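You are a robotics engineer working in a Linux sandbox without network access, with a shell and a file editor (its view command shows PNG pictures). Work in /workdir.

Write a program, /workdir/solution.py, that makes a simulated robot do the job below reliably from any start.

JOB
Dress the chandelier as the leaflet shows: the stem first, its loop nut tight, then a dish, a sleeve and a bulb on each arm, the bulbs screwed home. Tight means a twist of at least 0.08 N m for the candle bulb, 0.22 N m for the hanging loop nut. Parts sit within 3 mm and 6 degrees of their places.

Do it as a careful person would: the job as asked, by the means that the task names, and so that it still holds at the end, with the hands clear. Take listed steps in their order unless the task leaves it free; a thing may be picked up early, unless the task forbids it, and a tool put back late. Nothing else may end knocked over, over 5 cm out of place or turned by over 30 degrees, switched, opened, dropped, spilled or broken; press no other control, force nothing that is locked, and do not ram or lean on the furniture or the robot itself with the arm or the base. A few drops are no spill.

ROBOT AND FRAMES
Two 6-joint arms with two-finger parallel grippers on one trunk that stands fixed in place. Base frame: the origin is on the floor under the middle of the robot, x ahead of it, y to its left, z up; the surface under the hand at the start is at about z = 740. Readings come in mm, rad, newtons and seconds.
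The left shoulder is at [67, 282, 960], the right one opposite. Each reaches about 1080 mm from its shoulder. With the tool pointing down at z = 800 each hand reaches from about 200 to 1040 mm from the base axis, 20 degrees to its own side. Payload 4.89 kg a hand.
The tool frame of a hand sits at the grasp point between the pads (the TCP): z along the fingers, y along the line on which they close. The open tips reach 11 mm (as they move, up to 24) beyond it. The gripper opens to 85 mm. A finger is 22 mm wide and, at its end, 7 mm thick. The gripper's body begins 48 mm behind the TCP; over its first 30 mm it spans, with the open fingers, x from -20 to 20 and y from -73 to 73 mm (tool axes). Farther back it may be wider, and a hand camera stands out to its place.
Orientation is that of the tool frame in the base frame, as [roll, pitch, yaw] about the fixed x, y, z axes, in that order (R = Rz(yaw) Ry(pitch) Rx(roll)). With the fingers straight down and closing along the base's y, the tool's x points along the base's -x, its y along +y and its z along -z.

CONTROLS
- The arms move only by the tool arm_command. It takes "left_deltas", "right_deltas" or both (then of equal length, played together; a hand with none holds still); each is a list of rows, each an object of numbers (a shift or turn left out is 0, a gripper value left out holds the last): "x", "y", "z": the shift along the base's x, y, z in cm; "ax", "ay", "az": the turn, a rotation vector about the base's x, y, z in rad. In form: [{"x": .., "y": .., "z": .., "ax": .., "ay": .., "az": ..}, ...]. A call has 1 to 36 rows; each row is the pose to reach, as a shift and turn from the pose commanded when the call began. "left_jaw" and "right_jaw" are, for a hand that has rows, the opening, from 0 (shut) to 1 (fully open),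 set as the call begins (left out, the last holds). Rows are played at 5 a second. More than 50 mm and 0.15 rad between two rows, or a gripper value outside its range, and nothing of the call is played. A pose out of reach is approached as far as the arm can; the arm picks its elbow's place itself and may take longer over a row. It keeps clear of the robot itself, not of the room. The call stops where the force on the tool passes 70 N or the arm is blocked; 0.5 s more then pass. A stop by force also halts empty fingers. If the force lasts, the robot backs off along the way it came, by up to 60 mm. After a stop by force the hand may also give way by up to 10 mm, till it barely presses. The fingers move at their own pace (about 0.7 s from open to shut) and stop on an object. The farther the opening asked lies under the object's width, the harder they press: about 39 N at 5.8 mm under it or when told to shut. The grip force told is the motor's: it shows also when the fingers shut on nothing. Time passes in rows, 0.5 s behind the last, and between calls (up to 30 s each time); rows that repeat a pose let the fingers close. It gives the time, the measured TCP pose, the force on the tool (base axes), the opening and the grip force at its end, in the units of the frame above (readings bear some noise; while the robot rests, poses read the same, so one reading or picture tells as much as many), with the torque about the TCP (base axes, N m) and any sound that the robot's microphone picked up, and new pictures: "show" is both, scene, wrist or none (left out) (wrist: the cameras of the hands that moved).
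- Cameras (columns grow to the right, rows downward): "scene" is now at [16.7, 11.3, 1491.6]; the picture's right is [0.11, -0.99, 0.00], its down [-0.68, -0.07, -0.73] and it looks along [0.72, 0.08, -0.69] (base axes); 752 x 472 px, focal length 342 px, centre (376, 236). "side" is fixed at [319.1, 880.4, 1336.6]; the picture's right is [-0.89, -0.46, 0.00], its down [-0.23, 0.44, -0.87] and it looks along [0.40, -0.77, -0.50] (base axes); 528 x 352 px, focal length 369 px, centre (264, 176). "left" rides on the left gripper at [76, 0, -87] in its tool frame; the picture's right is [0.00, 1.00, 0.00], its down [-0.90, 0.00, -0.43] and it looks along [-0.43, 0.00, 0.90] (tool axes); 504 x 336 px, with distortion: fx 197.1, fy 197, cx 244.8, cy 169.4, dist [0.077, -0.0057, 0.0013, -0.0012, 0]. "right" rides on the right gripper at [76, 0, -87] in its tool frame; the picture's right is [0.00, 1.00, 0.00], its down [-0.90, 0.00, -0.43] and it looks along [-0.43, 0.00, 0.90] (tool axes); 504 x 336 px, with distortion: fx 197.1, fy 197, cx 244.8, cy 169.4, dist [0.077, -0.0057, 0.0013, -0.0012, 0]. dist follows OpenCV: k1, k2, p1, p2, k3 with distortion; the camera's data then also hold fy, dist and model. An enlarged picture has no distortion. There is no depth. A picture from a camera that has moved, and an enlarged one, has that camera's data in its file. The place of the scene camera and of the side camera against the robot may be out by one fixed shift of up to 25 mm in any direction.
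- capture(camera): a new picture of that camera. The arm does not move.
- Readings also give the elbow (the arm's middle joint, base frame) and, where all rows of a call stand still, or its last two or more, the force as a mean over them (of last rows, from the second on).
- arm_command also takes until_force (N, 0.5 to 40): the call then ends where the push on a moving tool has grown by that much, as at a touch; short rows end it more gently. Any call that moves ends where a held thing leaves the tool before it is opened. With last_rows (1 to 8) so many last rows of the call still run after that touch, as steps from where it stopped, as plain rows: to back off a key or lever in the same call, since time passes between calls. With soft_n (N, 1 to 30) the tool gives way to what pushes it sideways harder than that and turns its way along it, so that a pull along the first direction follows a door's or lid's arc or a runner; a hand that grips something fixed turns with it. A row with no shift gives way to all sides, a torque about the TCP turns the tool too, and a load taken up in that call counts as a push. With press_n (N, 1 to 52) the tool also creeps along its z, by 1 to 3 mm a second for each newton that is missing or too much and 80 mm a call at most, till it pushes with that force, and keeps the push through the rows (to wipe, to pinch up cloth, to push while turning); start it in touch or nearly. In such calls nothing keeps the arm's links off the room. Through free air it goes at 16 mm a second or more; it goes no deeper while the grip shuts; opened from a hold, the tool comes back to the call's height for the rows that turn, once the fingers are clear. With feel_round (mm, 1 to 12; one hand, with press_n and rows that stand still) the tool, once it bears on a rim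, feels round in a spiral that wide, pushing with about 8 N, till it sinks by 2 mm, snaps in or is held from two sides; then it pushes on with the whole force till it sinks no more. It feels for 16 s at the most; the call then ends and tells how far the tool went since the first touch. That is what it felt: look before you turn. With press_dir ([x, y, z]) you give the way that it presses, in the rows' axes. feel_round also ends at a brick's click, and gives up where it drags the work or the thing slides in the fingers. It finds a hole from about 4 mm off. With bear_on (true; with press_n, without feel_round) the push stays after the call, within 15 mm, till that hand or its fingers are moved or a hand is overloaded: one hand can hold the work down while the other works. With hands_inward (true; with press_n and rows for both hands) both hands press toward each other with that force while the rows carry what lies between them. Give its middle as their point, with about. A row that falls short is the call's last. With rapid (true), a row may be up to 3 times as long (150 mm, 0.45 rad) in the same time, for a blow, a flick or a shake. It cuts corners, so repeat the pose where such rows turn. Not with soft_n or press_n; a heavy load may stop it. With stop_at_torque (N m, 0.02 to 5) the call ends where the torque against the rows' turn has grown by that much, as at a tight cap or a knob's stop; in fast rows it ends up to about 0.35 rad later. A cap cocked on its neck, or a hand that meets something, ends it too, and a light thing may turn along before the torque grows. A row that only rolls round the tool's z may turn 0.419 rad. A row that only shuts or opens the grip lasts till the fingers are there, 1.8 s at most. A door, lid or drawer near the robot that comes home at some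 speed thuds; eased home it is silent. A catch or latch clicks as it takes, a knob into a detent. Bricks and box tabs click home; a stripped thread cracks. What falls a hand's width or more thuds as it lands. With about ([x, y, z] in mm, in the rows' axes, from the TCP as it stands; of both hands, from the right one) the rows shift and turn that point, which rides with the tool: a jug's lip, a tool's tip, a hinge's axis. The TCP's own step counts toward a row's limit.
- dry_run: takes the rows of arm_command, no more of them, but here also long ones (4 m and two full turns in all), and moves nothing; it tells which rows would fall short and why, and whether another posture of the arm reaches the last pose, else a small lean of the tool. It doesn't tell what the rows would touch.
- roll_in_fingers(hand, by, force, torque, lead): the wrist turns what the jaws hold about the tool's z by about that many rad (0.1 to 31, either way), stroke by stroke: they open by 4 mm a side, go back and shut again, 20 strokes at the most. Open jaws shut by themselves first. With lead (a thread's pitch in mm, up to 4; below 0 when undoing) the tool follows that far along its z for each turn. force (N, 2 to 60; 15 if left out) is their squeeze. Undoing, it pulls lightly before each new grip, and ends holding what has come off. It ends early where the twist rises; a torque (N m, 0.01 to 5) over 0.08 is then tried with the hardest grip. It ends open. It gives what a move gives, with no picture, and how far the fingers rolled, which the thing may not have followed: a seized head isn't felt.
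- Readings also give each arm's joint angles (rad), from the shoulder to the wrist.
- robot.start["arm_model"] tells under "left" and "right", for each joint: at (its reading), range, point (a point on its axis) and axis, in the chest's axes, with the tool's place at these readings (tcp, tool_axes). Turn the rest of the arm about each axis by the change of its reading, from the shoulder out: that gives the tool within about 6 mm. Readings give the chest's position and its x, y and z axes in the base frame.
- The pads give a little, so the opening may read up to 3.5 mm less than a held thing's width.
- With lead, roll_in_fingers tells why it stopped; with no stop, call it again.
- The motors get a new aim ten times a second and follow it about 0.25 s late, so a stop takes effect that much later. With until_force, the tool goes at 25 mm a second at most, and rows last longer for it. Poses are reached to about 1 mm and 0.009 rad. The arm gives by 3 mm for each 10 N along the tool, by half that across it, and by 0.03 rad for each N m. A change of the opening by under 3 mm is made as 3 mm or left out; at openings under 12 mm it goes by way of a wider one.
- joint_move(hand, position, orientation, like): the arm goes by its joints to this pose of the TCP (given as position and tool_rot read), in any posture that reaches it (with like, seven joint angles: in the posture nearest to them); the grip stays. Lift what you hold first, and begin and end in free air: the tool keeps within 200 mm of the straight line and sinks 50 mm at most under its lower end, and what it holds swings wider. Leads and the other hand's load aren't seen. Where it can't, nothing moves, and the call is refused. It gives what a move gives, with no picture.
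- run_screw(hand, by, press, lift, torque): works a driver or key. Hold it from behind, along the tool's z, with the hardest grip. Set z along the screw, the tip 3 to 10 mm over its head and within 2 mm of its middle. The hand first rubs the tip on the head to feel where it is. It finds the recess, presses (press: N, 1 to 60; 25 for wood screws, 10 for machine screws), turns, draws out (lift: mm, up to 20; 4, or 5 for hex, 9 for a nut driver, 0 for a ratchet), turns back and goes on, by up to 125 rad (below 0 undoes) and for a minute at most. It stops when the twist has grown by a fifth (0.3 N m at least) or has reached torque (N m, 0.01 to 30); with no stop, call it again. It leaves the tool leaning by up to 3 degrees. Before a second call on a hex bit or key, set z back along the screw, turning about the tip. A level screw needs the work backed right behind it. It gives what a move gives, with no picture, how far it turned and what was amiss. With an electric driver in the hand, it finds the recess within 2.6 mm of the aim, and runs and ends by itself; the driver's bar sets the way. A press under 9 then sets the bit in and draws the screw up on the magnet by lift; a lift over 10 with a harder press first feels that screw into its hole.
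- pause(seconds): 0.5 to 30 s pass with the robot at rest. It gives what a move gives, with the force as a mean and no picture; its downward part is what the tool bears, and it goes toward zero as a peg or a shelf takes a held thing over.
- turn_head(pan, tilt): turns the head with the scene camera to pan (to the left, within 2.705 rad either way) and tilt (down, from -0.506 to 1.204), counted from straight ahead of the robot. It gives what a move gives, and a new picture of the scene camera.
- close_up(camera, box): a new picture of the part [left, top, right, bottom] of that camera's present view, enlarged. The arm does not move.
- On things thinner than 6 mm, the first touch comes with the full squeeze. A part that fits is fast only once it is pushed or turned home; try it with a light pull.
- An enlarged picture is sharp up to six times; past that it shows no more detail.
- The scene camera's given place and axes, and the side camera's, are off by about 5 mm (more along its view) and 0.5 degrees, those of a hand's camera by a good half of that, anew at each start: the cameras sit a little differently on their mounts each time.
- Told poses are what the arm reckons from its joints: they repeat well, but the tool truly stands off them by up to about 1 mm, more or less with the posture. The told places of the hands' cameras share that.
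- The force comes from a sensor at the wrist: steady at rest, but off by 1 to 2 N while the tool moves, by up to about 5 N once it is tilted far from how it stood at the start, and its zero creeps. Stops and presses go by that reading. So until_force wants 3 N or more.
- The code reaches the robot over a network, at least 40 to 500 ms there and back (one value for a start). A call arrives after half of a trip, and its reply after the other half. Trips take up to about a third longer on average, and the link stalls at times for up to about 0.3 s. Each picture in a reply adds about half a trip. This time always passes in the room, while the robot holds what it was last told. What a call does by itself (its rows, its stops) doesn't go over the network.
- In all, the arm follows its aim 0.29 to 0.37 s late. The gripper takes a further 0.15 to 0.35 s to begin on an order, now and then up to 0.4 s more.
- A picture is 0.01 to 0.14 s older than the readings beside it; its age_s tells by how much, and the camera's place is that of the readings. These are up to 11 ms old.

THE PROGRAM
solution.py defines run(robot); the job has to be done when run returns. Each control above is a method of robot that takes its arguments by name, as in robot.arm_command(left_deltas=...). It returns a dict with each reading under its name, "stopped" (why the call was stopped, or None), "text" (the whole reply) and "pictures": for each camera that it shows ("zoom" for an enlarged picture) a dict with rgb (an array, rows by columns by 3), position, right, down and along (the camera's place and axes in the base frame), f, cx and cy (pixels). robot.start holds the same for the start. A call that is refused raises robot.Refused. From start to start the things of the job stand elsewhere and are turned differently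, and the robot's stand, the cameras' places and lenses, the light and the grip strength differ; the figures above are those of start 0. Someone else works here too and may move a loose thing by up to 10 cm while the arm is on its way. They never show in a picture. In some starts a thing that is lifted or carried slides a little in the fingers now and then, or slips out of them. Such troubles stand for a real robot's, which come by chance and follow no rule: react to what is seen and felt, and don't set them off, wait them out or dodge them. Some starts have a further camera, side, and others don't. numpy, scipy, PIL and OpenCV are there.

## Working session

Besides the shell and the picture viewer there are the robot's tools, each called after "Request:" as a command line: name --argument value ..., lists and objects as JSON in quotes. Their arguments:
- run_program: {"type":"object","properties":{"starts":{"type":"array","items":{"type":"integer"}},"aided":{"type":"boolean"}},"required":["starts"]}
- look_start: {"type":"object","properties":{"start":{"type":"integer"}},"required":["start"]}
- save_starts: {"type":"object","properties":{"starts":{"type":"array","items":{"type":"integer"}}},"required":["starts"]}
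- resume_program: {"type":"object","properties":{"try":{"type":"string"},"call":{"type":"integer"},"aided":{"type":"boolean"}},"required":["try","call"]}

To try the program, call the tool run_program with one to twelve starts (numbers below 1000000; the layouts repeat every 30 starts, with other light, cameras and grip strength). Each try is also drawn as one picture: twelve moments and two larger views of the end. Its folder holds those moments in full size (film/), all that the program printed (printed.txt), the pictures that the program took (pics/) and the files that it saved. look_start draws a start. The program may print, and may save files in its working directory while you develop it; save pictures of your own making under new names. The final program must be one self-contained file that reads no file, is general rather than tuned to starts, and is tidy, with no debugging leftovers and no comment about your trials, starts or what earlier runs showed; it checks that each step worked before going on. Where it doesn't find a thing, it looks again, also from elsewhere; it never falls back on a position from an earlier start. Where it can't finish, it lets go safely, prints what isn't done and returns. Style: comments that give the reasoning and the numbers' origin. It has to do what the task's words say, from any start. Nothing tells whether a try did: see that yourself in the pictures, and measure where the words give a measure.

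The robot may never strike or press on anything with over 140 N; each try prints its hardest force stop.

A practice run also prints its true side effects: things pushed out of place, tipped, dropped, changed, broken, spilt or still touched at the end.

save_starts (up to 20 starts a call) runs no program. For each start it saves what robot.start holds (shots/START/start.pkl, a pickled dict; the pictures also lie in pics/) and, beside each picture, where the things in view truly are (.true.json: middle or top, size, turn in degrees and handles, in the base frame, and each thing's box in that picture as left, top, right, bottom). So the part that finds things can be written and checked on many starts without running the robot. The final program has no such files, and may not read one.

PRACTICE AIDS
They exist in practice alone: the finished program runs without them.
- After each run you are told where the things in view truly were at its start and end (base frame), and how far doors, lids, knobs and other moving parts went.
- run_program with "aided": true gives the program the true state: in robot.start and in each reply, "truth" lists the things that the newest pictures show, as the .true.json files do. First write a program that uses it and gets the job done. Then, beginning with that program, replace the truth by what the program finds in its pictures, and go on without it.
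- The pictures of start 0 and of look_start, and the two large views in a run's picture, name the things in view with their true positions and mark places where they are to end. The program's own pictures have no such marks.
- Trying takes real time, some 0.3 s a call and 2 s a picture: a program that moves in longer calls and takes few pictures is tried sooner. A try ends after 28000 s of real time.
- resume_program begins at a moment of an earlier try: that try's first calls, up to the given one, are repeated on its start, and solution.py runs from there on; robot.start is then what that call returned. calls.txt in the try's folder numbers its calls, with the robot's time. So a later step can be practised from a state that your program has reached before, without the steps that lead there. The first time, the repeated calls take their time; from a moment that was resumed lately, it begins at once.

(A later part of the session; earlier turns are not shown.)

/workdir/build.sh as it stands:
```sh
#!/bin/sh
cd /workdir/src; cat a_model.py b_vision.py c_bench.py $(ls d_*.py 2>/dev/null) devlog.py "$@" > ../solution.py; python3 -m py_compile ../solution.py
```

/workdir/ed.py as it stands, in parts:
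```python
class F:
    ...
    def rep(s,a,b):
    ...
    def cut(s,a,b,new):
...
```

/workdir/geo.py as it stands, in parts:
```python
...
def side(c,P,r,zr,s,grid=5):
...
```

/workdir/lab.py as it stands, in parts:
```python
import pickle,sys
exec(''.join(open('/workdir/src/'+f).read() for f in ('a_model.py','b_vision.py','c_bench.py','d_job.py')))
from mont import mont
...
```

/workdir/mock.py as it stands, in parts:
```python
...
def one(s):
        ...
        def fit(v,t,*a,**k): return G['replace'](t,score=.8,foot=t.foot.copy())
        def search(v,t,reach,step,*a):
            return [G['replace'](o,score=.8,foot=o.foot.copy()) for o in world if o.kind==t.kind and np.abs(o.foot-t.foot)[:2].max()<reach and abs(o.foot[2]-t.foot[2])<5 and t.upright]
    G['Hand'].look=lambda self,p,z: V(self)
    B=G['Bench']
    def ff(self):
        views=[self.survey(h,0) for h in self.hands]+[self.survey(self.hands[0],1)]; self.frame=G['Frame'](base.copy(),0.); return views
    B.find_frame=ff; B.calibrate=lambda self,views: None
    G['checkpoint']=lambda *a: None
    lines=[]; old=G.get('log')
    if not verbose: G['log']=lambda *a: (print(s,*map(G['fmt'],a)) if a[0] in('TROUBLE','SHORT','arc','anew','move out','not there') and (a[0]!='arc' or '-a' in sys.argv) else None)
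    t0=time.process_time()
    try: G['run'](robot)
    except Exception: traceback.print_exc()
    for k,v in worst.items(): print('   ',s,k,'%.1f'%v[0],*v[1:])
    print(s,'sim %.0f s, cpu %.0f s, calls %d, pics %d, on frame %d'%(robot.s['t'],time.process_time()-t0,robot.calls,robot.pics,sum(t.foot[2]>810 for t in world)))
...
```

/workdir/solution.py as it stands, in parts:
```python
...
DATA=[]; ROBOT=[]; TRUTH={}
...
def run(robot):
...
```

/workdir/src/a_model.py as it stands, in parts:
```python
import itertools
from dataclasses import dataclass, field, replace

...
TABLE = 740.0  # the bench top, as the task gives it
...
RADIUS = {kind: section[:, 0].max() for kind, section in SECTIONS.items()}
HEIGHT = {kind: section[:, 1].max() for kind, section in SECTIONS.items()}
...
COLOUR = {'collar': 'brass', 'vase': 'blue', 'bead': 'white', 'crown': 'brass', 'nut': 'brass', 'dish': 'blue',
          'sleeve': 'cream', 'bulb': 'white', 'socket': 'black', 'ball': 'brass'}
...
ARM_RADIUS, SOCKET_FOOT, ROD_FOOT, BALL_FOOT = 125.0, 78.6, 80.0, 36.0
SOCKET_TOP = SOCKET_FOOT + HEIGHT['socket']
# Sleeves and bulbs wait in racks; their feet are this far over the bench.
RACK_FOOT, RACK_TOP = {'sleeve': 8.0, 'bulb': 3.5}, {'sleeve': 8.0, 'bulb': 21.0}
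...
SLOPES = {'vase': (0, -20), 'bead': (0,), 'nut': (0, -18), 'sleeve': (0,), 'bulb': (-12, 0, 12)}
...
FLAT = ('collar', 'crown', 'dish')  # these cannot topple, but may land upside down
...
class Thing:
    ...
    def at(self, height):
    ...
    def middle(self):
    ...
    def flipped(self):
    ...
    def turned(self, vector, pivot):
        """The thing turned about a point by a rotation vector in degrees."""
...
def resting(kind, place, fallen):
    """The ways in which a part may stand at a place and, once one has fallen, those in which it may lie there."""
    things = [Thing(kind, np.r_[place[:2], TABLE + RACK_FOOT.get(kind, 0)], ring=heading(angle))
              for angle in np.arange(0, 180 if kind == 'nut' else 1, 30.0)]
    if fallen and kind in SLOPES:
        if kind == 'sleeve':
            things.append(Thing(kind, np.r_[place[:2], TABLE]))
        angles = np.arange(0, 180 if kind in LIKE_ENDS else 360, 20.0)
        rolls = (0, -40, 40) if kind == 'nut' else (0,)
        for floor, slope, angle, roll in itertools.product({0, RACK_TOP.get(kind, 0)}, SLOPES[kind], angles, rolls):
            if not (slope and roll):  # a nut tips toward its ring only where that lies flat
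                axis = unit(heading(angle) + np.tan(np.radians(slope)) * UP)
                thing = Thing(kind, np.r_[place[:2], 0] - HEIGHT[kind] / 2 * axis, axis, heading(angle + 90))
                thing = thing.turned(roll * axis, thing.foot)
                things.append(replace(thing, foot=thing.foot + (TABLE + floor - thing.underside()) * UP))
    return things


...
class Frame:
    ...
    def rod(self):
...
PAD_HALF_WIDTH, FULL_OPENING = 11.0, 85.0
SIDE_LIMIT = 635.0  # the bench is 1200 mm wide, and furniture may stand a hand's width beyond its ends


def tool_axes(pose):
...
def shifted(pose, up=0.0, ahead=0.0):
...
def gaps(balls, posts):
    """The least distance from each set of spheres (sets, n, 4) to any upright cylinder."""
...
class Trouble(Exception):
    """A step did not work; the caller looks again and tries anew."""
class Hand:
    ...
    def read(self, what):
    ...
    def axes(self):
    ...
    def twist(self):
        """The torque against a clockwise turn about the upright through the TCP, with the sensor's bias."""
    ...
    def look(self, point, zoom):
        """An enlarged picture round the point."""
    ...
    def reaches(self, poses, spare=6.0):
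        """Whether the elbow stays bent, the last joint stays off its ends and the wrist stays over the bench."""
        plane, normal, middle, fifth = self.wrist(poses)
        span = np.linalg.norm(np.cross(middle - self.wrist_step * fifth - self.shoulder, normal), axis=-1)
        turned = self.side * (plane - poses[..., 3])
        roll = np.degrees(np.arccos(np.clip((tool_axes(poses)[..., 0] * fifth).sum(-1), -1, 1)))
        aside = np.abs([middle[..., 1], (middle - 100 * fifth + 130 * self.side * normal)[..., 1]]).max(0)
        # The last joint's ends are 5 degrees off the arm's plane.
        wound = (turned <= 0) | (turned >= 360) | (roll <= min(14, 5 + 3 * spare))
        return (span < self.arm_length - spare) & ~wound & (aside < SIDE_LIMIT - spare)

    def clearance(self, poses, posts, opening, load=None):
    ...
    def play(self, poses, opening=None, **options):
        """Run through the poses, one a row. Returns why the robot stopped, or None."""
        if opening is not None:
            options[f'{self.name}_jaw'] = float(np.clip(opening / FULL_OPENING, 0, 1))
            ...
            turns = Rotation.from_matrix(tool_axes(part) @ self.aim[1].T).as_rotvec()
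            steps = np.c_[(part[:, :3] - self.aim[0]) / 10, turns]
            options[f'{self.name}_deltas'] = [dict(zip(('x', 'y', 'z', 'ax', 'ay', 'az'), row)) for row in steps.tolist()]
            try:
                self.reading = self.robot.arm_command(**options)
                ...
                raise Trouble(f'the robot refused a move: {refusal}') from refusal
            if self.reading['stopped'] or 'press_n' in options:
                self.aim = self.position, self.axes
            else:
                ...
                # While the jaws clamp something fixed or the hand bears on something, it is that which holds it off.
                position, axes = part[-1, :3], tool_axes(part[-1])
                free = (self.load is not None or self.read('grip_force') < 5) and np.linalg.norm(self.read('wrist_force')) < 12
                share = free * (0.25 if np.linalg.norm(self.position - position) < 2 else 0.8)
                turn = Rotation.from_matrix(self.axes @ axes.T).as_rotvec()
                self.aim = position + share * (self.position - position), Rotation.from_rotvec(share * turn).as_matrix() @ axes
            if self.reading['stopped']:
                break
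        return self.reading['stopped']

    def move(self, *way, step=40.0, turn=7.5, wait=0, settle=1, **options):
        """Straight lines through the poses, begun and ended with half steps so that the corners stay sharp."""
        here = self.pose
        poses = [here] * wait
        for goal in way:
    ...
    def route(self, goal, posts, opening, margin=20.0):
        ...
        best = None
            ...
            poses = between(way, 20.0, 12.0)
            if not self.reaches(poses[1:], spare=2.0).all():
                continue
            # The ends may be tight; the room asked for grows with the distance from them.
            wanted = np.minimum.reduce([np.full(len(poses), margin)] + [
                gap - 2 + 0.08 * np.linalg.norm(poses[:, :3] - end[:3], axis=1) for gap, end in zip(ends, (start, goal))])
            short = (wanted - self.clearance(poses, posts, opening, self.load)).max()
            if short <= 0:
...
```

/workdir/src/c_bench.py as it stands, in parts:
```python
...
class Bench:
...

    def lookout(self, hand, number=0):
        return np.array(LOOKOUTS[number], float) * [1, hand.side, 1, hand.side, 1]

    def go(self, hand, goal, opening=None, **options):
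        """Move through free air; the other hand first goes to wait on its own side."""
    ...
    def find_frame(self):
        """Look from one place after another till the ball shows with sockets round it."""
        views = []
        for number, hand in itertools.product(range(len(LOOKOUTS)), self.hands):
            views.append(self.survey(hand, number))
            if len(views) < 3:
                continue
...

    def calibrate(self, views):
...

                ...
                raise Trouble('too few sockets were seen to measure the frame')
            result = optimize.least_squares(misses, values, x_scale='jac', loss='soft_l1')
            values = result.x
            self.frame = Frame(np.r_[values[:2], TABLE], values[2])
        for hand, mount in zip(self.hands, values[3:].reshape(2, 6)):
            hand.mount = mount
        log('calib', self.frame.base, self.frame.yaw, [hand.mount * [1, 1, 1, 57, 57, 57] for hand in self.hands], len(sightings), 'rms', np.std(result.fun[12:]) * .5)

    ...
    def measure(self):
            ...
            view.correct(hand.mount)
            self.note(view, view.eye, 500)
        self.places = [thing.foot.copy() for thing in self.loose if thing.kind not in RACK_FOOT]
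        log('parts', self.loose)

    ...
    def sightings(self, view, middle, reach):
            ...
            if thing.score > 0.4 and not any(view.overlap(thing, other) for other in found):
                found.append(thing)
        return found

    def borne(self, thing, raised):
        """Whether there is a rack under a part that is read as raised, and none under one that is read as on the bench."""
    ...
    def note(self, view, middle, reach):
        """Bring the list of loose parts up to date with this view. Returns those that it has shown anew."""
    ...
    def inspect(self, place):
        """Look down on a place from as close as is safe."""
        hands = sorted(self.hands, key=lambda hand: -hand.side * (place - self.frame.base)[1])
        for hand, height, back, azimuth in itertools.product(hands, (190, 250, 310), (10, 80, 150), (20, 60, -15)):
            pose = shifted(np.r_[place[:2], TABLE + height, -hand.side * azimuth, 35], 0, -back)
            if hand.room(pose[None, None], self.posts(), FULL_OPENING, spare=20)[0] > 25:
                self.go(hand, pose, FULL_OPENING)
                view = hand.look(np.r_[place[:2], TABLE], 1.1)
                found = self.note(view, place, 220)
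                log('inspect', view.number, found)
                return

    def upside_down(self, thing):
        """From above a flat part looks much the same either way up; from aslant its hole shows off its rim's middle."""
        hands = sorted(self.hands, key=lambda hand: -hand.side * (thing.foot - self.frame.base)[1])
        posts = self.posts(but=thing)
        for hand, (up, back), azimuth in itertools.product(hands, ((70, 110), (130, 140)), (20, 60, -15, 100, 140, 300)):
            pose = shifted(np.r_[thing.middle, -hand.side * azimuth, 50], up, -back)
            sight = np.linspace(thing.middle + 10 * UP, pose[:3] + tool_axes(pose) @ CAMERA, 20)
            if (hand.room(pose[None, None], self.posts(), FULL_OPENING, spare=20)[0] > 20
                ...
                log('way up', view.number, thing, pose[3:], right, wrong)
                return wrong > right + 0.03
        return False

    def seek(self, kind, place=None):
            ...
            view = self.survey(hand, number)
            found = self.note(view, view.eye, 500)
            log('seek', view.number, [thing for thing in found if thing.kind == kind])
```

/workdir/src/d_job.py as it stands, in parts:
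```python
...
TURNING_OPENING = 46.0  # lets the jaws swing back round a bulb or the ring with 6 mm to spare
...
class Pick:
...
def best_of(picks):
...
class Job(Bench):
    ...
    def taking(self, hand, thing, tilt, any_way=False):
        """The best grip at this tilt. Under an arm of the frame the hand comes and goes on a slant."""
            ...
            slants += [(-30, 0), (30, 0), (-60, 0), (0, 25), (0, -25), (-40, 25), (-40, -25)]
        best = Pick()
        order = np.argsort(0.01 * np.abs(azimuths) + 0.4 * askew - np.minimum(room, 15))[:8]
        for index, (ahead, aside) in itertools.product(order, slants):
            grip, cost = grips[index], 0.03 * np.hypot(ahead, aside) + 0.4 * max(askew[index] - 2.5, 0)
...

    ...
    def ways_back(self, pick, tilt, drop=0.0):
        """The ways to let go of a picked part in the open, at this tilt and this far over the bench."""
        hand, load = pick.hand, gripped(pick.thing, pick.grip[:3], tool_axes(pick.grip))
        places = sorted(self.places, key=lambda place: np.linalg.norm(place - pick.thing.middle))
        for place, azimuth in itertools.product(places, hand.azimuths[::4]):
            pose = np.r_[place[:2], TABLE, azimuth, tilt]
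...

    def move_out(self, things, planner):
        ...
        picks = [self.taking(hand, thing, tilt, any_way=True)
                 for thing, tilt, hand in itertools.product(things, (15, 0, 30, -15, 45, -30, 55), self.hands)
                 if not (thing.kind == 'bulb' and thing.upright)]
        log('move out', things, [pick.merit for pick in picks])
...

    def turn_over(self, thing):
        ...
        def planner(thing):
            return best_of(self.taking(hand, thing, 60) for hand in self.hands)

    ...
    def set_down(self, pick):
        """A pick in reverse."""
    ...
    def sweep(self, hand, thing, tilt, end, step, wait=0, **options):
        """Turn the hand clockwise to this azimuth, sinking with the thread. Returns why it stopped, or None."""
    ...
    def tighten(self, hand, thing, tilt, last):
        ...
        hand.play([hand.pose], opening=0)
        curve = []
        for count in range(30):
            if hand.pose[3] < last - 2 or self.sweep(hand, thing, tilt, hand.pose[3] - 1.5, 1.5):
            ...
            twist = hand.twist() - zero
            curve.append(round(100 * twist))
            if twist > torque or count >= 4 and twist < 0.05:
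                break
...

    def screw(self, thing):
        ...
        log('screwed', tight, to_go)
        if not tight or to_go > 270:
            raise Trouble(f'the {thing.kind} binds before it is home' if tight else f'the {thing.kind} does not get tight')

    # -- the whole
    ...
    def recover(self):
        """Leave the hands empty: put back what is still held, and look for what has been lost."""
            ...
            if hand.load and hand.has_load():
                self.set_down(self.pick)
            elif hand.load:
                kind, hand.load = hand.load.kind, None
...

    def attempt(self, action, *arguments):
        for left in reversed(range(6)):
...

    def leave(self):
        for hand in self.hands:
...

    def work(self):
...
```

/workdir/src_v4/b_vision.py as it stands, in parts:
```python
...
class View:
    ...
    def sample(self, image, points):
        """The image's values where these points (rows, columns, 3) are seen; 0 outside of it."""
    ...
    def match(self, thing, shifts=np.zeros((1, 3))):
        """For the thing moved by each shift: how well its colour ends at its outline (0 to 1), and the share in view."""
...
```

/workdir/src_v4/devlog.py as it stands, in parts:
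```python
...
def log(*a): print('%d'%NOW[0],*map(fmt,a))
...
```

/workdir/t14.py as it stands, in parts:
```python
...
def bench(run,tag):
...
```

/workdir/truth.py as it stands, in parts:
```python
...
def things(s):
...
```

```bash
cd /workdir && cat > e2.py <<'E'
from ed import F
a=F('a_model.py')
a.rep("""    if fallen and kind in SLOPES:
        if kind == 'sleeve':""","""    if fallen and kind in FLAT:
        things.append(things[0].flipped())
    if fallen and kind in SLOPES:
        if kind == 'sleeve':""")
a.rep("""SIDE_LIMIT = 635.0  # the bench is 1200 mm wide, and furniture may stand a hand's width beyond its ends
""","""SIDE_LIMIT = 635.0  # the bench is 1200 mm wide, and furniture may stand a hand's width beyond its ends
CROSSING_LIMIT = 235.0  # on the other side the idle hand waits at 400 mm; half its width, half a wrist and a margin
""")
a.rep('''"""Whether the elbow stays bent, the last joint stays off its ends and the wrist stays over the bench."""''',
      '''"""Whether the elbow stays bent, the last joint stays off its ends and the wrist stays within its bounds."""''')
a.rep("""        return (span < self.arm_length - spare) & ~wound & (aside < SIDE_LIMIT - spare)
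""","""        within = (aside < SIDE_LIMIT - spare) & (-self.side * middle[..., 1] < CROSSING_LIMIT - spare)
        return (span < self.arm_length - spare) & ~wound & within
""")
a.cut("            if self.reading['stopped'] or 'press_n' in options:","        return self.reading['stopped']\n","""            position, axes = part[-1, :3], tool_axes(part[-1])
            off, turn = self.position - position, Rotation.from_matrix(self.axes @ axes.T).as_rotvec()
            fell_short = np.linalg.norm(off) > 20 or np.linalg.norm(turn) > 0.15
            if self.reading['stopped'] or fell_short or 'press_n' in options:
                self.aim = self.position, self.axes
                break
            # The arm rests up to a millimetre off its aim; only an offset that lasts is one of the aim itself.
            # While the jaws clamp something fixed or the hand bears on something, it is that which holds it off.
            clamping = self.load is None and self.read('grip_force') >= 5
            free = not clamping and np.linalg.norm(self.read('wrist_force')) < 12
            share = free * (0.25 if np.linalg.norm(off) < 2 else 0.8)
            self.aim = position + share * off, Rotation.from_rotvec(share * turn).as_matrix() @ axes
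""")
a.rep("""            if not self.reaches(poses[1:], spare=2.0).all():
                continue
""","""            able = self.reaches(poses, spare=2.0)
            if not able[min(able.argmax(), 6):].all():  # after a stop the hand may begin a little out of bounds
                continue
""")
c=F('c_bench.py')
c.rep("""                found.append(thing)
        return found
""","""                found.append(thing)
        # Which way up a flat part lies is settled by a look of its own.
        return [thing.flipped() if thing.kind in FLAT and thing.axis[2] < 0 else thing for thing in found]
""")
c.rep("""    def lookout(self, hand, number=0):""","""    def nearer_first(self, place):
        return sorted(self.hands, key=lambda hand: -hand.side * (place - self.frame.base)[1])

    def lookout(self, hand, number=0):""")
c.rep("""        hands = sorted(self.hands, key=lambda hand: -hand.side * (place - self.frame.base)[1])
        for hand, height, back, azimuth in itertools.product(hands, (190, 250, 310), (10, 80, 150), (20, 60, -15)):
""","""        for hand, height, back, azimuth in itertools.product(
                self.nearer_first(place), (190, 250, 310), (10, 80, 150), (20, 60, -15)):
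""")
c.rep("""        hands = sorted(self.hands, key=lambda hand: -hand.side * (thing.foot - self.frame.base)[1])
        posts = self.posts(but=thing)
        for hand, (up, back), azimuth in itertools.product(hands, ((70, 110), (130, 140)), (20, 60, -15, 100, 140, 300)):
""","""        posts = self.posts(but=thing)
        for hand, (up, back), azimuth in itertools.product(
                self.nearer_first(thing.foot), ((70, 110), (130, 140)), (20, 60, -15, 100, 140, 300)):
""")
c.rep("return wrong > right + 0.03","return wrong > max(right + 0.05, 0.5)")
d=F('d_job.py')
d.rep("""        places = sorted(self.places, key=lambda place: np.linalg.norm(place - pick.thing.middle))
""","""        posts = self.posts(but=pick.thing)
        places = [place for place in self.places if gaps(np.r_[place[:2], TABLE + 40, 40][None, None], posts)[0] > 0]
        places.sort(key=lambda place: np.linalg.norm(place - pick.thing.middle))
""")
d.rep("""                 for thing, tilt, hand in itertools.product(things, (15, 0, 30, -15, 45, -30, 55), self.hands)
                 if not (thing.kind == 'bulb' and thing.upright)]""","""                 for thing in things if not (thing.kind == 'bulb' and thing.upright)  # it cannot stand on the bench
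                 for hand in self.nearer_first(thing.foot) for tilt in (15, 0, 30, -15, 45, -30, 55)]""")
d.rep("return best_of(self.taking(hand, thing, 60) for hand in self.hands)","return self.taking(self.nearer_first(thing.foot)[0], thing, 60)")
d.rep("""                self.set_down(self.pick)
            elif""","""                # Should the way back to where it was taken be barred, the next attempt tries a free place.
                pick, self.pick = self.pick, next(self.ways_back(self.pick, self.pick.grip[4]), self.pick)
                self.set_down(pick)
            elif""")
d.cut("    def attempt(self","    def leave(self)",'''    def clock(self):
        return max(hand.reading['t'] for hand in self.hands)

    def attempt(self, action, *arguments):
        """Try up to six times, but begin no new attempt after a quarter of an hour."""
        end = self.clock() + 900
        for left in reversed(range(6)):
            try:
                self.recover()
                return action(*arguments)
            except Trouble as trouble:
                log('TROUBLE', trouble, [(hand.pose, hand.opening, hand.reading['stopped']) for hand in self.hands if hand.load])
                if not left or self.clock() > end:
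                    raise
                print(f'Trying again, since {trouble}.')

''')
E
python3 e2.py && ./build.sh main.py && (GAP=2 python3 mock.py -c $(seq 0 14) > /tmp/m0.txt 2>&1 & GAP=2 python3 mock.py -c $(seq 15 29) > /tmp/m1.txt 2>&1; wait); cat /tmp/m0.txt /tmp/m1.txt
```

```text
The chandelier is dressed.
0 sim 1098 s, cpu 24 s, calls 333, pics 75, on frame 20
The chandelier is dressed.
1 sim 1128 s, cpu 22 s, calls 346, pics 75, on frame 20
The chandelier is dressed.
2 sim 1138 s, cpu 21 s, calls 347, pics 75, on frame 20
The chandelier is dressed.
3 sim 1145 s, cpu 24 s, calls 349, pics 75, on frame 20
The chandelier is dressed.
4 sim 1144 s, cpu 24 s, calls 348, pics 75, on frame 20
The chandelier is dressed.
5 sim 1137 s, cpu 23 s, calls 347, pics 75, on frame 20
The chandelier is dressed.
6 sim 1140 s, cpu 25 s, calls 346, pics 75, on frame 20
The chandelier is dressed.
7 sim 1146 s, cpu 21 s, calls 349, pics 75, on frame 20
The chandelier is dressed.
8 sim 1140 s, cpu 21 s, calls 347, pics 75, on frame 20
The chandelier is dressed.
9 sim 1139 s, cpu 21 s, calls 346, pics 75, on frame 20
The chandelier is dressed.
10 sim 1157 s, cpu 24 s, calls 349, pics 75, on frame 20
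The chandelier is dressed.
11 sim 1154 s, cpu 21 s, calls 348, pics 75, on frame 20
The chandelier is dressed.
12 sim 1139 s, cpu 20 s, calls 347, pics 75, on frame 20
The chandelier is dressed.
13 sim 1131 s, cpu 18 s, calls 347, pics 75, on frame 20
The chandelier is dressed.
14 sim 1157 s, cpu 21 s, calls 349, pics 75, on frame 20
The chandelier is dressed.
15 sim 1129 s, cpu 21 s, calls 347, pics 75, on frame 20
The chandelier is dressed.
16 sim 1139 s, cpu 21 s, calls 347, pics 75, on frame 20
The chandelier is dressed.
17 sim 1138 s, cpu 22 s, calls 346, pics 75, on frame 20
The chandelier is dressed.
18 sim 1153 s, cpu 25 s, calls 348, pics 75, on frame 20
The chandelier is dressed.
19 sim 1137 s, cpu 24 s, calls 346, pics 75, on frame 20
The chandelier is dressed.
20 sim 1138 s, cpu 24 s, calls 347, pics 75, on frame 20
The chandelier is dressed.
21 sim 1156 s, cpu 23 s, calls 348, pics 75, on frame 20
The chandelier is dressed.
22 sim 1128 s, cpu 21 s, calls 347, pics 75, on frame 20
The chandelier is dressed.
23 sim 1140 s, cpu 19 s, calls 347, pics 75, on frame 20
The chandelier is dressed.
24 sim 1145 s, cpu 18 s, calls 348, pics 75, on frame 20
The chandelier is dressed.
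25 sim 1089 s, cpu 25 s, calls 332, pics 75, on frame 20
The chandelier is dressed.
26 sim 1129 s, cpu 24 s, calls 346, pics 75, on frame 20
The chandelier is dressed.
27 sim 1128 s, cpu 21 s, calls 346, pics 75, on frame 20
The chandelier is dressed.
28 sim 1138 s, cpu 22 s, calls 347, pics 75, on frame 20
The chandelier is dressed.
29 sim 1138 s, cpu 17 s, calls 347, pics 75, on frame 20
```

```bash
cd /workdir && cat > e3.py <<'E'
from ed import F
a=F('a_model.py')
a.rep("import itertools\n",'''"""Dress the chandelier: collar, vase, bead, crown and loop nut on the rod, then dishes, sleeves and bulbs on the arms.

The hands' cameras find the frame and the parts by the outlines of their turned shapes. Each part gets a grip that
clears all that is known, both where it lies and where it goes, and a last look just before it is taken. It is lined up
with its place in one picture, lowered by feel and seen to be there. The nut and the bulbs are then turned stroke by
stroke till the wrist feels their twist. A part that was moved or has slipped out is looked for and taken anew.
"""
import itertools
''')
c=F('c_bench.py')
c.rep("""                view = hand.look(np.r_[place[:2], TABLE], 1.1)
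                found = self.note(view, place, 220)
                log('inspect', view.number, found)
""","""                self.note(hand.look(np.r_[place[:2], TABLE], 1.1), place, 220)
                log('inspect', len(DATA) - 1, self.loose)
""")
c.rep("""            found = self.note(view, view.eye, 500)
            log('seek', view.number, [thing for thing in found if thing.kind == kind])""","""            self.note(view, view.eye, 500)
            log('seek', view.number, [thing for thing in self.loose if thing.kind == kind])""")
c.rep("""            result = optimize.least_squares(misses, values, x_scale='jac', loss='soft_l1')
            values = result.x
""","""            values = optimize.least_squares(misses, values, x_scale='jac', loss='soft_l1').x
""")
c.rep(", len(sightings), 'rms', np.std(result.fun[12:]) * .5)",", len(sightings))")
d=F('d_job.py')
d.rep("        curve = []\n","        curve = []  # DEV\n")
d.rep("curve.append(round(100 * twist))\n","curve.append(round(100 * twist))  # DEV\n")
E
python3 e3.py; cat > final.py <<'E'
import re,ast,py_compile,collections
s=''.join(open('/workdir/src/'+f).read() for f in ('a_model.py','b_vision.py','c_bench.py','d_job.py'))
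s=''.join(l for l in s.splitlines(True) if not re.match(r'\s*(log|checkpoint)\(',l) and not l.rstrip().endswith('# DEV'))
s+='\n\ndef run(robot):\n    Job(robot).work()\n'
open('/workdir/solution.py','w').write(s); py_compile.compile('/workdir/solution.py',doraise=True)
T=ast.parse(s)
for f in ast.walk(T):
    if isinstance(f,ast.FunctionDef):
        st={n.id for n in ast.walk(f) if isinstance(n,ast.Name) and isinstance(n.ctx,ast.Store)}|{a.arg for a in f.args.args}
        ld={n.id for n in ast.walk(f) if isinstance(n,ast.Name) and isinstance(n.ctx,ast.Load)}
        if st-ld-{'_'}: print('unused',f.name,st-ld-{'_'})
names=collections.Counter(re.findall(r'\w+',s))
for n in ast.walk(T):
    k=getattr(n,'name',None) or (n.id if isinstance(n,ast.Name) and isinstance(n.ctx,ast.Store) else n.attr if isinstance(n,ast.Attribute) and isinstance(n.ctx,ast.Store) else None)
    if k and names[k]==1: print('once',k)
print(len(s.splitlines()),'lines;','long:',[(i+1,len(l)) for i,l in enumerate(s.splitlines()) if len(l)>120])
E
python3 final.py
```

```text
unused lookout {'self'}
unused check_load {'self'}
unused release {'self'}
unused lower {'self'}
once run
once numpy
once SOCKET_TOP
1420 lines; long: [(198, 121), (438, 122), (487, 121), (500, 122), (537, 125), (563, 121), (647, 121), (711, 129), (734, 123), (737, 124), (855, 126), (888, 123), (904, 123), (1019, 121), (1065, 132), (1167, 124), (1296, 125), (1297, 131), (1300, 129), (1319, 124), (1350, 138), (1361, 123)]
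```

```bash
cd /workdir && awk 'length>120 {print NR": "$0}' solution.py; grep -n "score\b" solution.py | wc -l; sed -n 1180,1215p solution.py
```

```text
198:         """The bench (set low, since the fingers work just over it), the frame's 120 mm plate and the leaflet's slope."""
438:             options[f'{self.name}_deltas'] = [dict(zip(('x', 'y', 'z', 'ax', 'ay', 'az'), row)) for row in steps.tolist()]
487:             near = [np.r_[600, self.side * (300 + aside), height, -self.side * np.clip(-self.side * end[3], 20, 310), 10]
500:                 gap - 2 + 0.08 * np.linalg.norm(poses[:, :3] - end[:3], axis=1) for gap, end in zip(ends, (start, goal))])
537:     """Points on the visible edges, their normals across the line of sight, and the mm of silhouette that each stands for."""
563:         for face in np.nonzero((np.abs(bias) < np.abs(normal[:, 0]) * eye_radius) & (section[:, 0] + side[:, 0] > 0))[0]:
647:         """For the thing moved by each shift: how well its colour ends at its outline (0 to 1), and the share in view."""
711:                 thing = max((thing.turned(turn * thing.axis, thing.foot) for turn in range(-90, 90, 5 if thing.upright else 10)),
734:         # Only where its colour fills a good part of its width is the outline worth trying; a sleeve may show only its rim.
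737:         likely = self.sample(cv2.blur(self.colours[COLOUR[thing.kind]] * self.clear, (width, width)), core + shifts) > share
855:             self.go(hand, shifted(np.r_[self.frame.rod().at(HEIGHT['rod']), -hand.side * azimuth, 35], 55, -70), FULL_OPENING)
888:         """Whether there is a rack under a part that is read as raised, and none under one that is read as on the bench."""
904:             apart = all(np.linalg.norm((thing.middle - other.middle)[:2]) > 0.8 * (RADIUS[thing.kind] + RADIUS[other.kind])
1019:         merit = np.where(room > 0, np.minimum(np.minimum(others, room + 8), 12) - 3 * (np.abs(hand.azimuths) > 150), -99)
1065:         for hand, end, tilt in itertools.product(self.hands, ends, (35, 40, 30, 45, 25, 50) if thing.upright else range(45, 76, 5)):
1167:         """Tip a flat part by 115 degrees, all that the bench allows, and let go: from 110 on it falls on its other face."""
1296:             # An upright hand turns by its last joint alone; a leaning one by the whole arm, which runs rough when stretched.
1297:             runs, count = ndimage.label(hand.room(ways, self.posts(near=thing.foot), TURNING_OPENING, spare=12 if tilt else 3) > 8)
1300:                 options.append((np.ptp(azimuths) / (3 if tilt else 1) - tilt / 15, (hand, tilt, azimuths.max(), azimuths.min())))
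1319:         """Turn on in small steps till the twist is there. What of it goes as the jaws open is free of the sensor's bias."""
1350:             stopped = self.sweep(hand, thing, tilt, np.clip(start - to_go + 60, last, start), fast, wait=5, opening=0, stop_at_torque=0.5)
1361:             raise Trouble(f'the {thing.kind} binds before it is home' if tight else f'the {thing.kind} does not get tight')
20
        hand = pick.hand
        self.go(hand, pick.hover)
        hand.move(pick.grip, step=4, until_force=6)
        thing = hand.held()
        self.release(hand, pick.hover)
        self.seek(thing.kind, thing.middle)

    def release(self, hand, away):
        hand.move(away, step=25, opening=2 * RADIUS[hand.load.kind] + 12, wait=5)
        hand.load = None

    # -- putting on

    @staticmethod
    def depth(kind, target):
        """How far under the target's top a part's foot is let go."""
        # A threaded part rests on its thread. The rod would meet the camera before the collar is down.
        short = THREADS[kind].travel if kind in THREADS else 8.0 * (kind == 'collar')
        return target.at(HEIGHT[target.kind])[2] - TABLE - SEAT[kind] - short

    def line_up(self, hand, target):
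        """The pose that puts the part's foot on the target's top.

        Both are measured in one picture, so that the camera's and the arm's errors cancel.
        """
        kind, top = hand.load.kind, target.at(HEIGHT[target.kind])
        azimuth, room = self.bringing(hand, hand.load, target)
        if room < -6:
            raise Trouble(f'the {kind} cannot be put on as it is held')
        self.go(hand, beside(carrying(hand.load, top, azimuth)[0]))
        self.check_load(hand)
        guess, jaws = hand.held(), hand.axes[:, 1]
        pivot = guess.at(GRIP_HEIGHT[kind])
        view = hand.look((pivot + top) / 2, 1.6 if kind == 'bulb' else 2.2)  # a bulb stands close to the camera
        # The part may have slid down between the pads, and one that lay may lean about their line. From above either
        # shows only faintly, so it has to show clearly to count.
```

```bash
cd /workdir && cat > e4.py <<'E'
from ed import F
a=F('a_model.py')
a.rep("SOCKET_TOP = SOCKET_FOOT + HEIGHT['socket']\n","")
a.rep('''"""The bench (set low, since the fingers work just over it), the frame's 120 mm plate and the leaflet's slope."""''',
      '''"""The bench (set low, as the fingers work just over it), the frame's 120 mm plate and the leaflet's slope."""''')
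a.rep("""            steps = np.c_[(part[:, :3] - self.aim[0]) / 10, turns]
            options[f'{self.name}_deltas'] = [dict(zip(('x', 'y', 'z', 'ax', 'ay', 'az'), row)) for row in steps.tolist()]
""","""            rows = np.c_[(part[:, :3] - self.aim[0]) / 10, turns].tolist()
            options[f'{self.name}_deltas'] = [dict(zip(('x', 'y', 'z', 'ax', 'ay', 'az'), row)) for row in rows]
""")
a.rep("""            near = [np.r_[600, self.side * (300 + aside), height, -self.side * np.clip(-self.side * end[3], 20, 310), 10]
                    for end in (start, goal)]
""","""            near = [np.r_[600, self.side * (300 + aside), height, -self.side * inward, 10]
                    for inward in np.clip(-self.side * np.array([start[3], goal[3]]), 20, 310)]
""")
a.rep("""            wanted = np.minimum.reduce([np.full(len(poses), margin)] + [
                gap - 2 + 0.08 * np.linalg.norm(poses[:, :3] - end[:3], axis=1) for gap, end in zip(ends, (start, goal))])
""","""            away = np.linalg.norm(poses[:, None, :3] - [start[:3], goal[:3]], axis=2)
            wanted = np.minimum((ends - 2 + 0.08 * away).min(1), margin)
""")
b=F('b_vision.py')
b.rep('''"""Points on the visible edges, their normals across the line of sight, and the mm of silhouette that each stands for."""''',
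      '''"""Points on the visible edges, their normals across the line of sight, and the mm of silhouette at each."""''')
b.rep("""        for face in np.nonzero((np.abs(bias) < np.abs(normal[:, 0]) * eye_radius) & (section[:, 0] + side[:, 0] > 0))[0]:
""","""        grazed = (np.abs(bias) < np.abs(normal[:, 0]) * eye_radius) & (section[:, 0] + side[:, 0] > 0)
        for face in np.nonzero(grazed)[0]:
""")
b.rep('''how well its colour ends at its outline (0 to 1), and the share in view."""''','''how well its colour ends at its outline (0 to 1), and the share seen."""''')
b.rep("""                thing = max((thing.turned(turn * thing.axis, thing.foot) for turn in range(-90, 90, 5 if thing.upright else 10)),
""","""                rolls = range(-90, 90, 5 if thing.upright else 10)
                thing = max((thing.turned(roll * thing.axis, thing.foot) for roll in rolls),
""")
b.rep("""        # Only where its colour fills a good part of its width is the outline worth trying; a sleeve may show only its rim.
        core, (span, share) = thing.at(HEIGHT[thing.kind] * 0.6), (2.6, 0.08) if thing.kind == 'sleeve' else (1.4, 0.3)
""","""        # The outline is worth trying only where its colour fills much of its width; a sleeve may show just its rim.
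        span, share = (2.6, 0.08) if thing.kind == 'sleeve' else (1.4, 0.3)
        core = thing.at(HEIGHT[thing.kind] * 0.6)
""")
b.rep("""        likely = self.sample(cv2.blur(self.colours[COLOUR[thing.kind]] * self.clear, (width, width)), core + shifts) > share
""","""        density = cv2.blur(self.colours[COLOUR[thing.kind]] * self.clear, (width, width))
        likely = self.sample(density, core + shifts) > share
""")
c=F('c_bench.py')
c.rep("""        views = []
        for (index, hand), azimuth in itertools.product(enumerate(self.hands), (36, 68, 100)):
            self.go(hand, shifted(np.r_[self.frame.rod().at(HEIGHT['rod']), -hand.side * azimuth, 35], 55, -70), FULL_OPENING)
""","""        views, top = [], self.frame.rod().at(HEIGHT['rod'])
        for (index, hand), azimuth in itertools.product(enumerate(self.hands), (36, 68, 100)):
            self.go(hand, shifted(np.r_[top, -hand.side * azimuth, 35], 55, -70), FULL_OPENING)
""")
c.rep('''"""Whether there is a rack under a part that is read as raised, and none under one that is read as on the bench."""''',
      '''"""Whether there is a rack under a part that is read as raised, and none under one read as on the bench."""''')
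c.rep("""            apart = all(np.linalg.norm((thing.middle - other.middle)[:2]) > 0.8 * (RADIUS[thing.kind] + RADIUS[other.kind])
                        for other in self.loose)
""","""            apart = all(np.hypot(*(thing.middle - other.middle)[:2]) > 0.8 * (RADIUS[thing.kind] + RADIUS[other.kind])
                        for other in self.loose)
""")
d=F('d_job.py')
d.rep("""        merit = np.where(room > 0, np.minimum(np.minimum(others, room + 8), 12) - 3 * (np.abs(hand.azimuths) > 150), -99)
""","""        wound = np.abs(hand.azimuths) > 150
        merit = np.where(room > 0, np.minimum(np.minimum(others, room + 8), 12) - 3 * wound, -99)
""")
d.rep("""        best = Pick()
        for hand, end, tilt in itertools.product(self.hands, ends, (35, 40, 30, 45, 25, 50) if thing.upright else range(45, 76, 5)):
""","""        tilts = (35, 40, 30, 45, 25, 50) if thing.upright else range(45, 76, 5)
        best = Pick()
        for hand, end, tilt in itertools.product(self.hands, ends, tilts):
""")
d.rep('''"""Tip a flat part by 115 degrees, all that the bench allows, and let go: from 110 on it falls on its other face."""''',
      '''"""Tip a flat part by 115 degrees, all that the bench allows, and let go: it then falls on its other face."""''')
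d.rep("""            # An upright hand turns by its last joint alone; a leaning one by the whole arm, which runs rough when stretched.
            runs, count = ndimage.label(hand.room(ways, self.posts(near=thing.foot), TURNING_OPENING, spare=12 if tilt else 3) > 8)
""","""            # An upright hand turns by its last joint alone; a leaning one by the whole arm, which is rough at a stretch.
            room = hand.room(ways, self.posts(near=thing.foot), TURNING_OPENING, spare=12 if tilt else 3)
            runs, count = ndimage.label(room > 8)
""")
d.rep("""                options.append((np.ptp(azimuths) / (3 if tilt else 1) - tilt / 15, (hand, tilt, azimuths.max(), azimuths.min())))
""","""                merit = np.ptp(azimuths) / (3 if tilt else 1) - tilt / 15
                options.append((merit, (hand, tilt, azimuths.max(), azimuths.min())))
""")
d.rep('''"""Turn on in small steps till the twist is there. What of it goes as the jaws open is free of the sensor's bias."""''',
      '''"""Turn on in small steps till the twist is there. Its drop as the jaws open is free of the sensor's bias."""''')
d.rep("""            stopped = self.sweep(hand, thing, tilt, np.clip(start - to_go + 60, last, start), fast, wait=5, opening=0, stop_at_torque=0.5)
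""","""            slow_from = np.clip(start - to_go + 60, last, start)
            stopped = self.sweep(hand, thing, tilt, slow_from, fast, wait=5, opening=0, stop_at_torque=0.5)
""")
d.rep("""        if not tight or to_go > 270:
            raise Trouble(f'the {thing.kind} binds before it is home' if tight else f'the {thing.kind} does not get tight')
""","""        if not tight:
            raise Trouble(f'the {thing.kind} does not get tight')
        if to_go > 270:
            raise Trouble(f'the {thing.kind} binds before it is home')
""")
d.rep("# An upright hand turns by its last joint alone; a leaning one by the whole arm, which is rough at a stretch.","# An upright hand turns by its last joint alone, a leaning one by the whole arm: roughly, at full stretch.")
E
python3 e4.py; python3 final.py; sed -i "s/    G\['checkpoint'\]=lambda \*a: None/    G['checkpoint']=lambda *a: None/" mock.py; (GAP=2 python3 mock.py -c 2 3 4 > /tmp/m0.txt 2>&1 & GAP=2 python3 mock.py -c 26 27 28 > /tmp/m1.txt 2>&1; wait); cat /tmp/m0.txt /tmp/m1.txt; grep -n "log\b\|checkpoint\|DATA\|number" solution.py
```

```text
unused lookout {'self'}
unused check_load {'self'}
unused release {'self'}
unused lower {'self'}
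once run
once numpy
1430 lines; long: []
The chandelier is dressed.
2 sim 1138 s, cpu 22 s, calls 347, pics 75, on frame 20
The chandelier is dressed.
3 sim 1145 s, cpu 18 s, calls 349, pics 75, on frame 20
The chandelier is dressed.
4 sim 1144 s, cpu 18 s, calls 348, pics 75, on frame 20
The chandelier is dressed.
26 sim 1129 s, cpu 22 s, calls 346, pics 75, on frame 20
The chandelier is dressed.
27 sim 1128 s, cpu 20 s, calls 346, pics 75, on frame 20
The chandelier is dressed.
28 sim 1138 s, cpu 22 s, calls 347, pics 75, on frame 20
606:        logs = np.log(np.dstack([green + 6, (green + 6) / (blue + 6), (red + 6) / (green + 6)]))
791:    def lookout(self, hand, number=0):
792:        return np.array(LOOKOUTS[number], float) * [1, hand.side, 1, hand.side, 1]
806:    def survey(self, hand, number):
807:        self.go(hand, self.lookout(hand, number), FULL_OPENING)
813:        for number, hand in itertools.product(range(len(LOOKOUTS)), self.hands):
814:            views.append(self.survey(hand, number))
948:        for number, hand in itertools.product(range(len(LOOKOUTS)), self.hands):
951:            view = self.survey(hand, number)
959:# The leaflet's order. The far arm (number 0) comes first, while nothing stands in the way to it.
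```

```bash
cd /workdir && cp -r src src_v5 && cp solution.py final_v5.py
```

```text
(no output)
```

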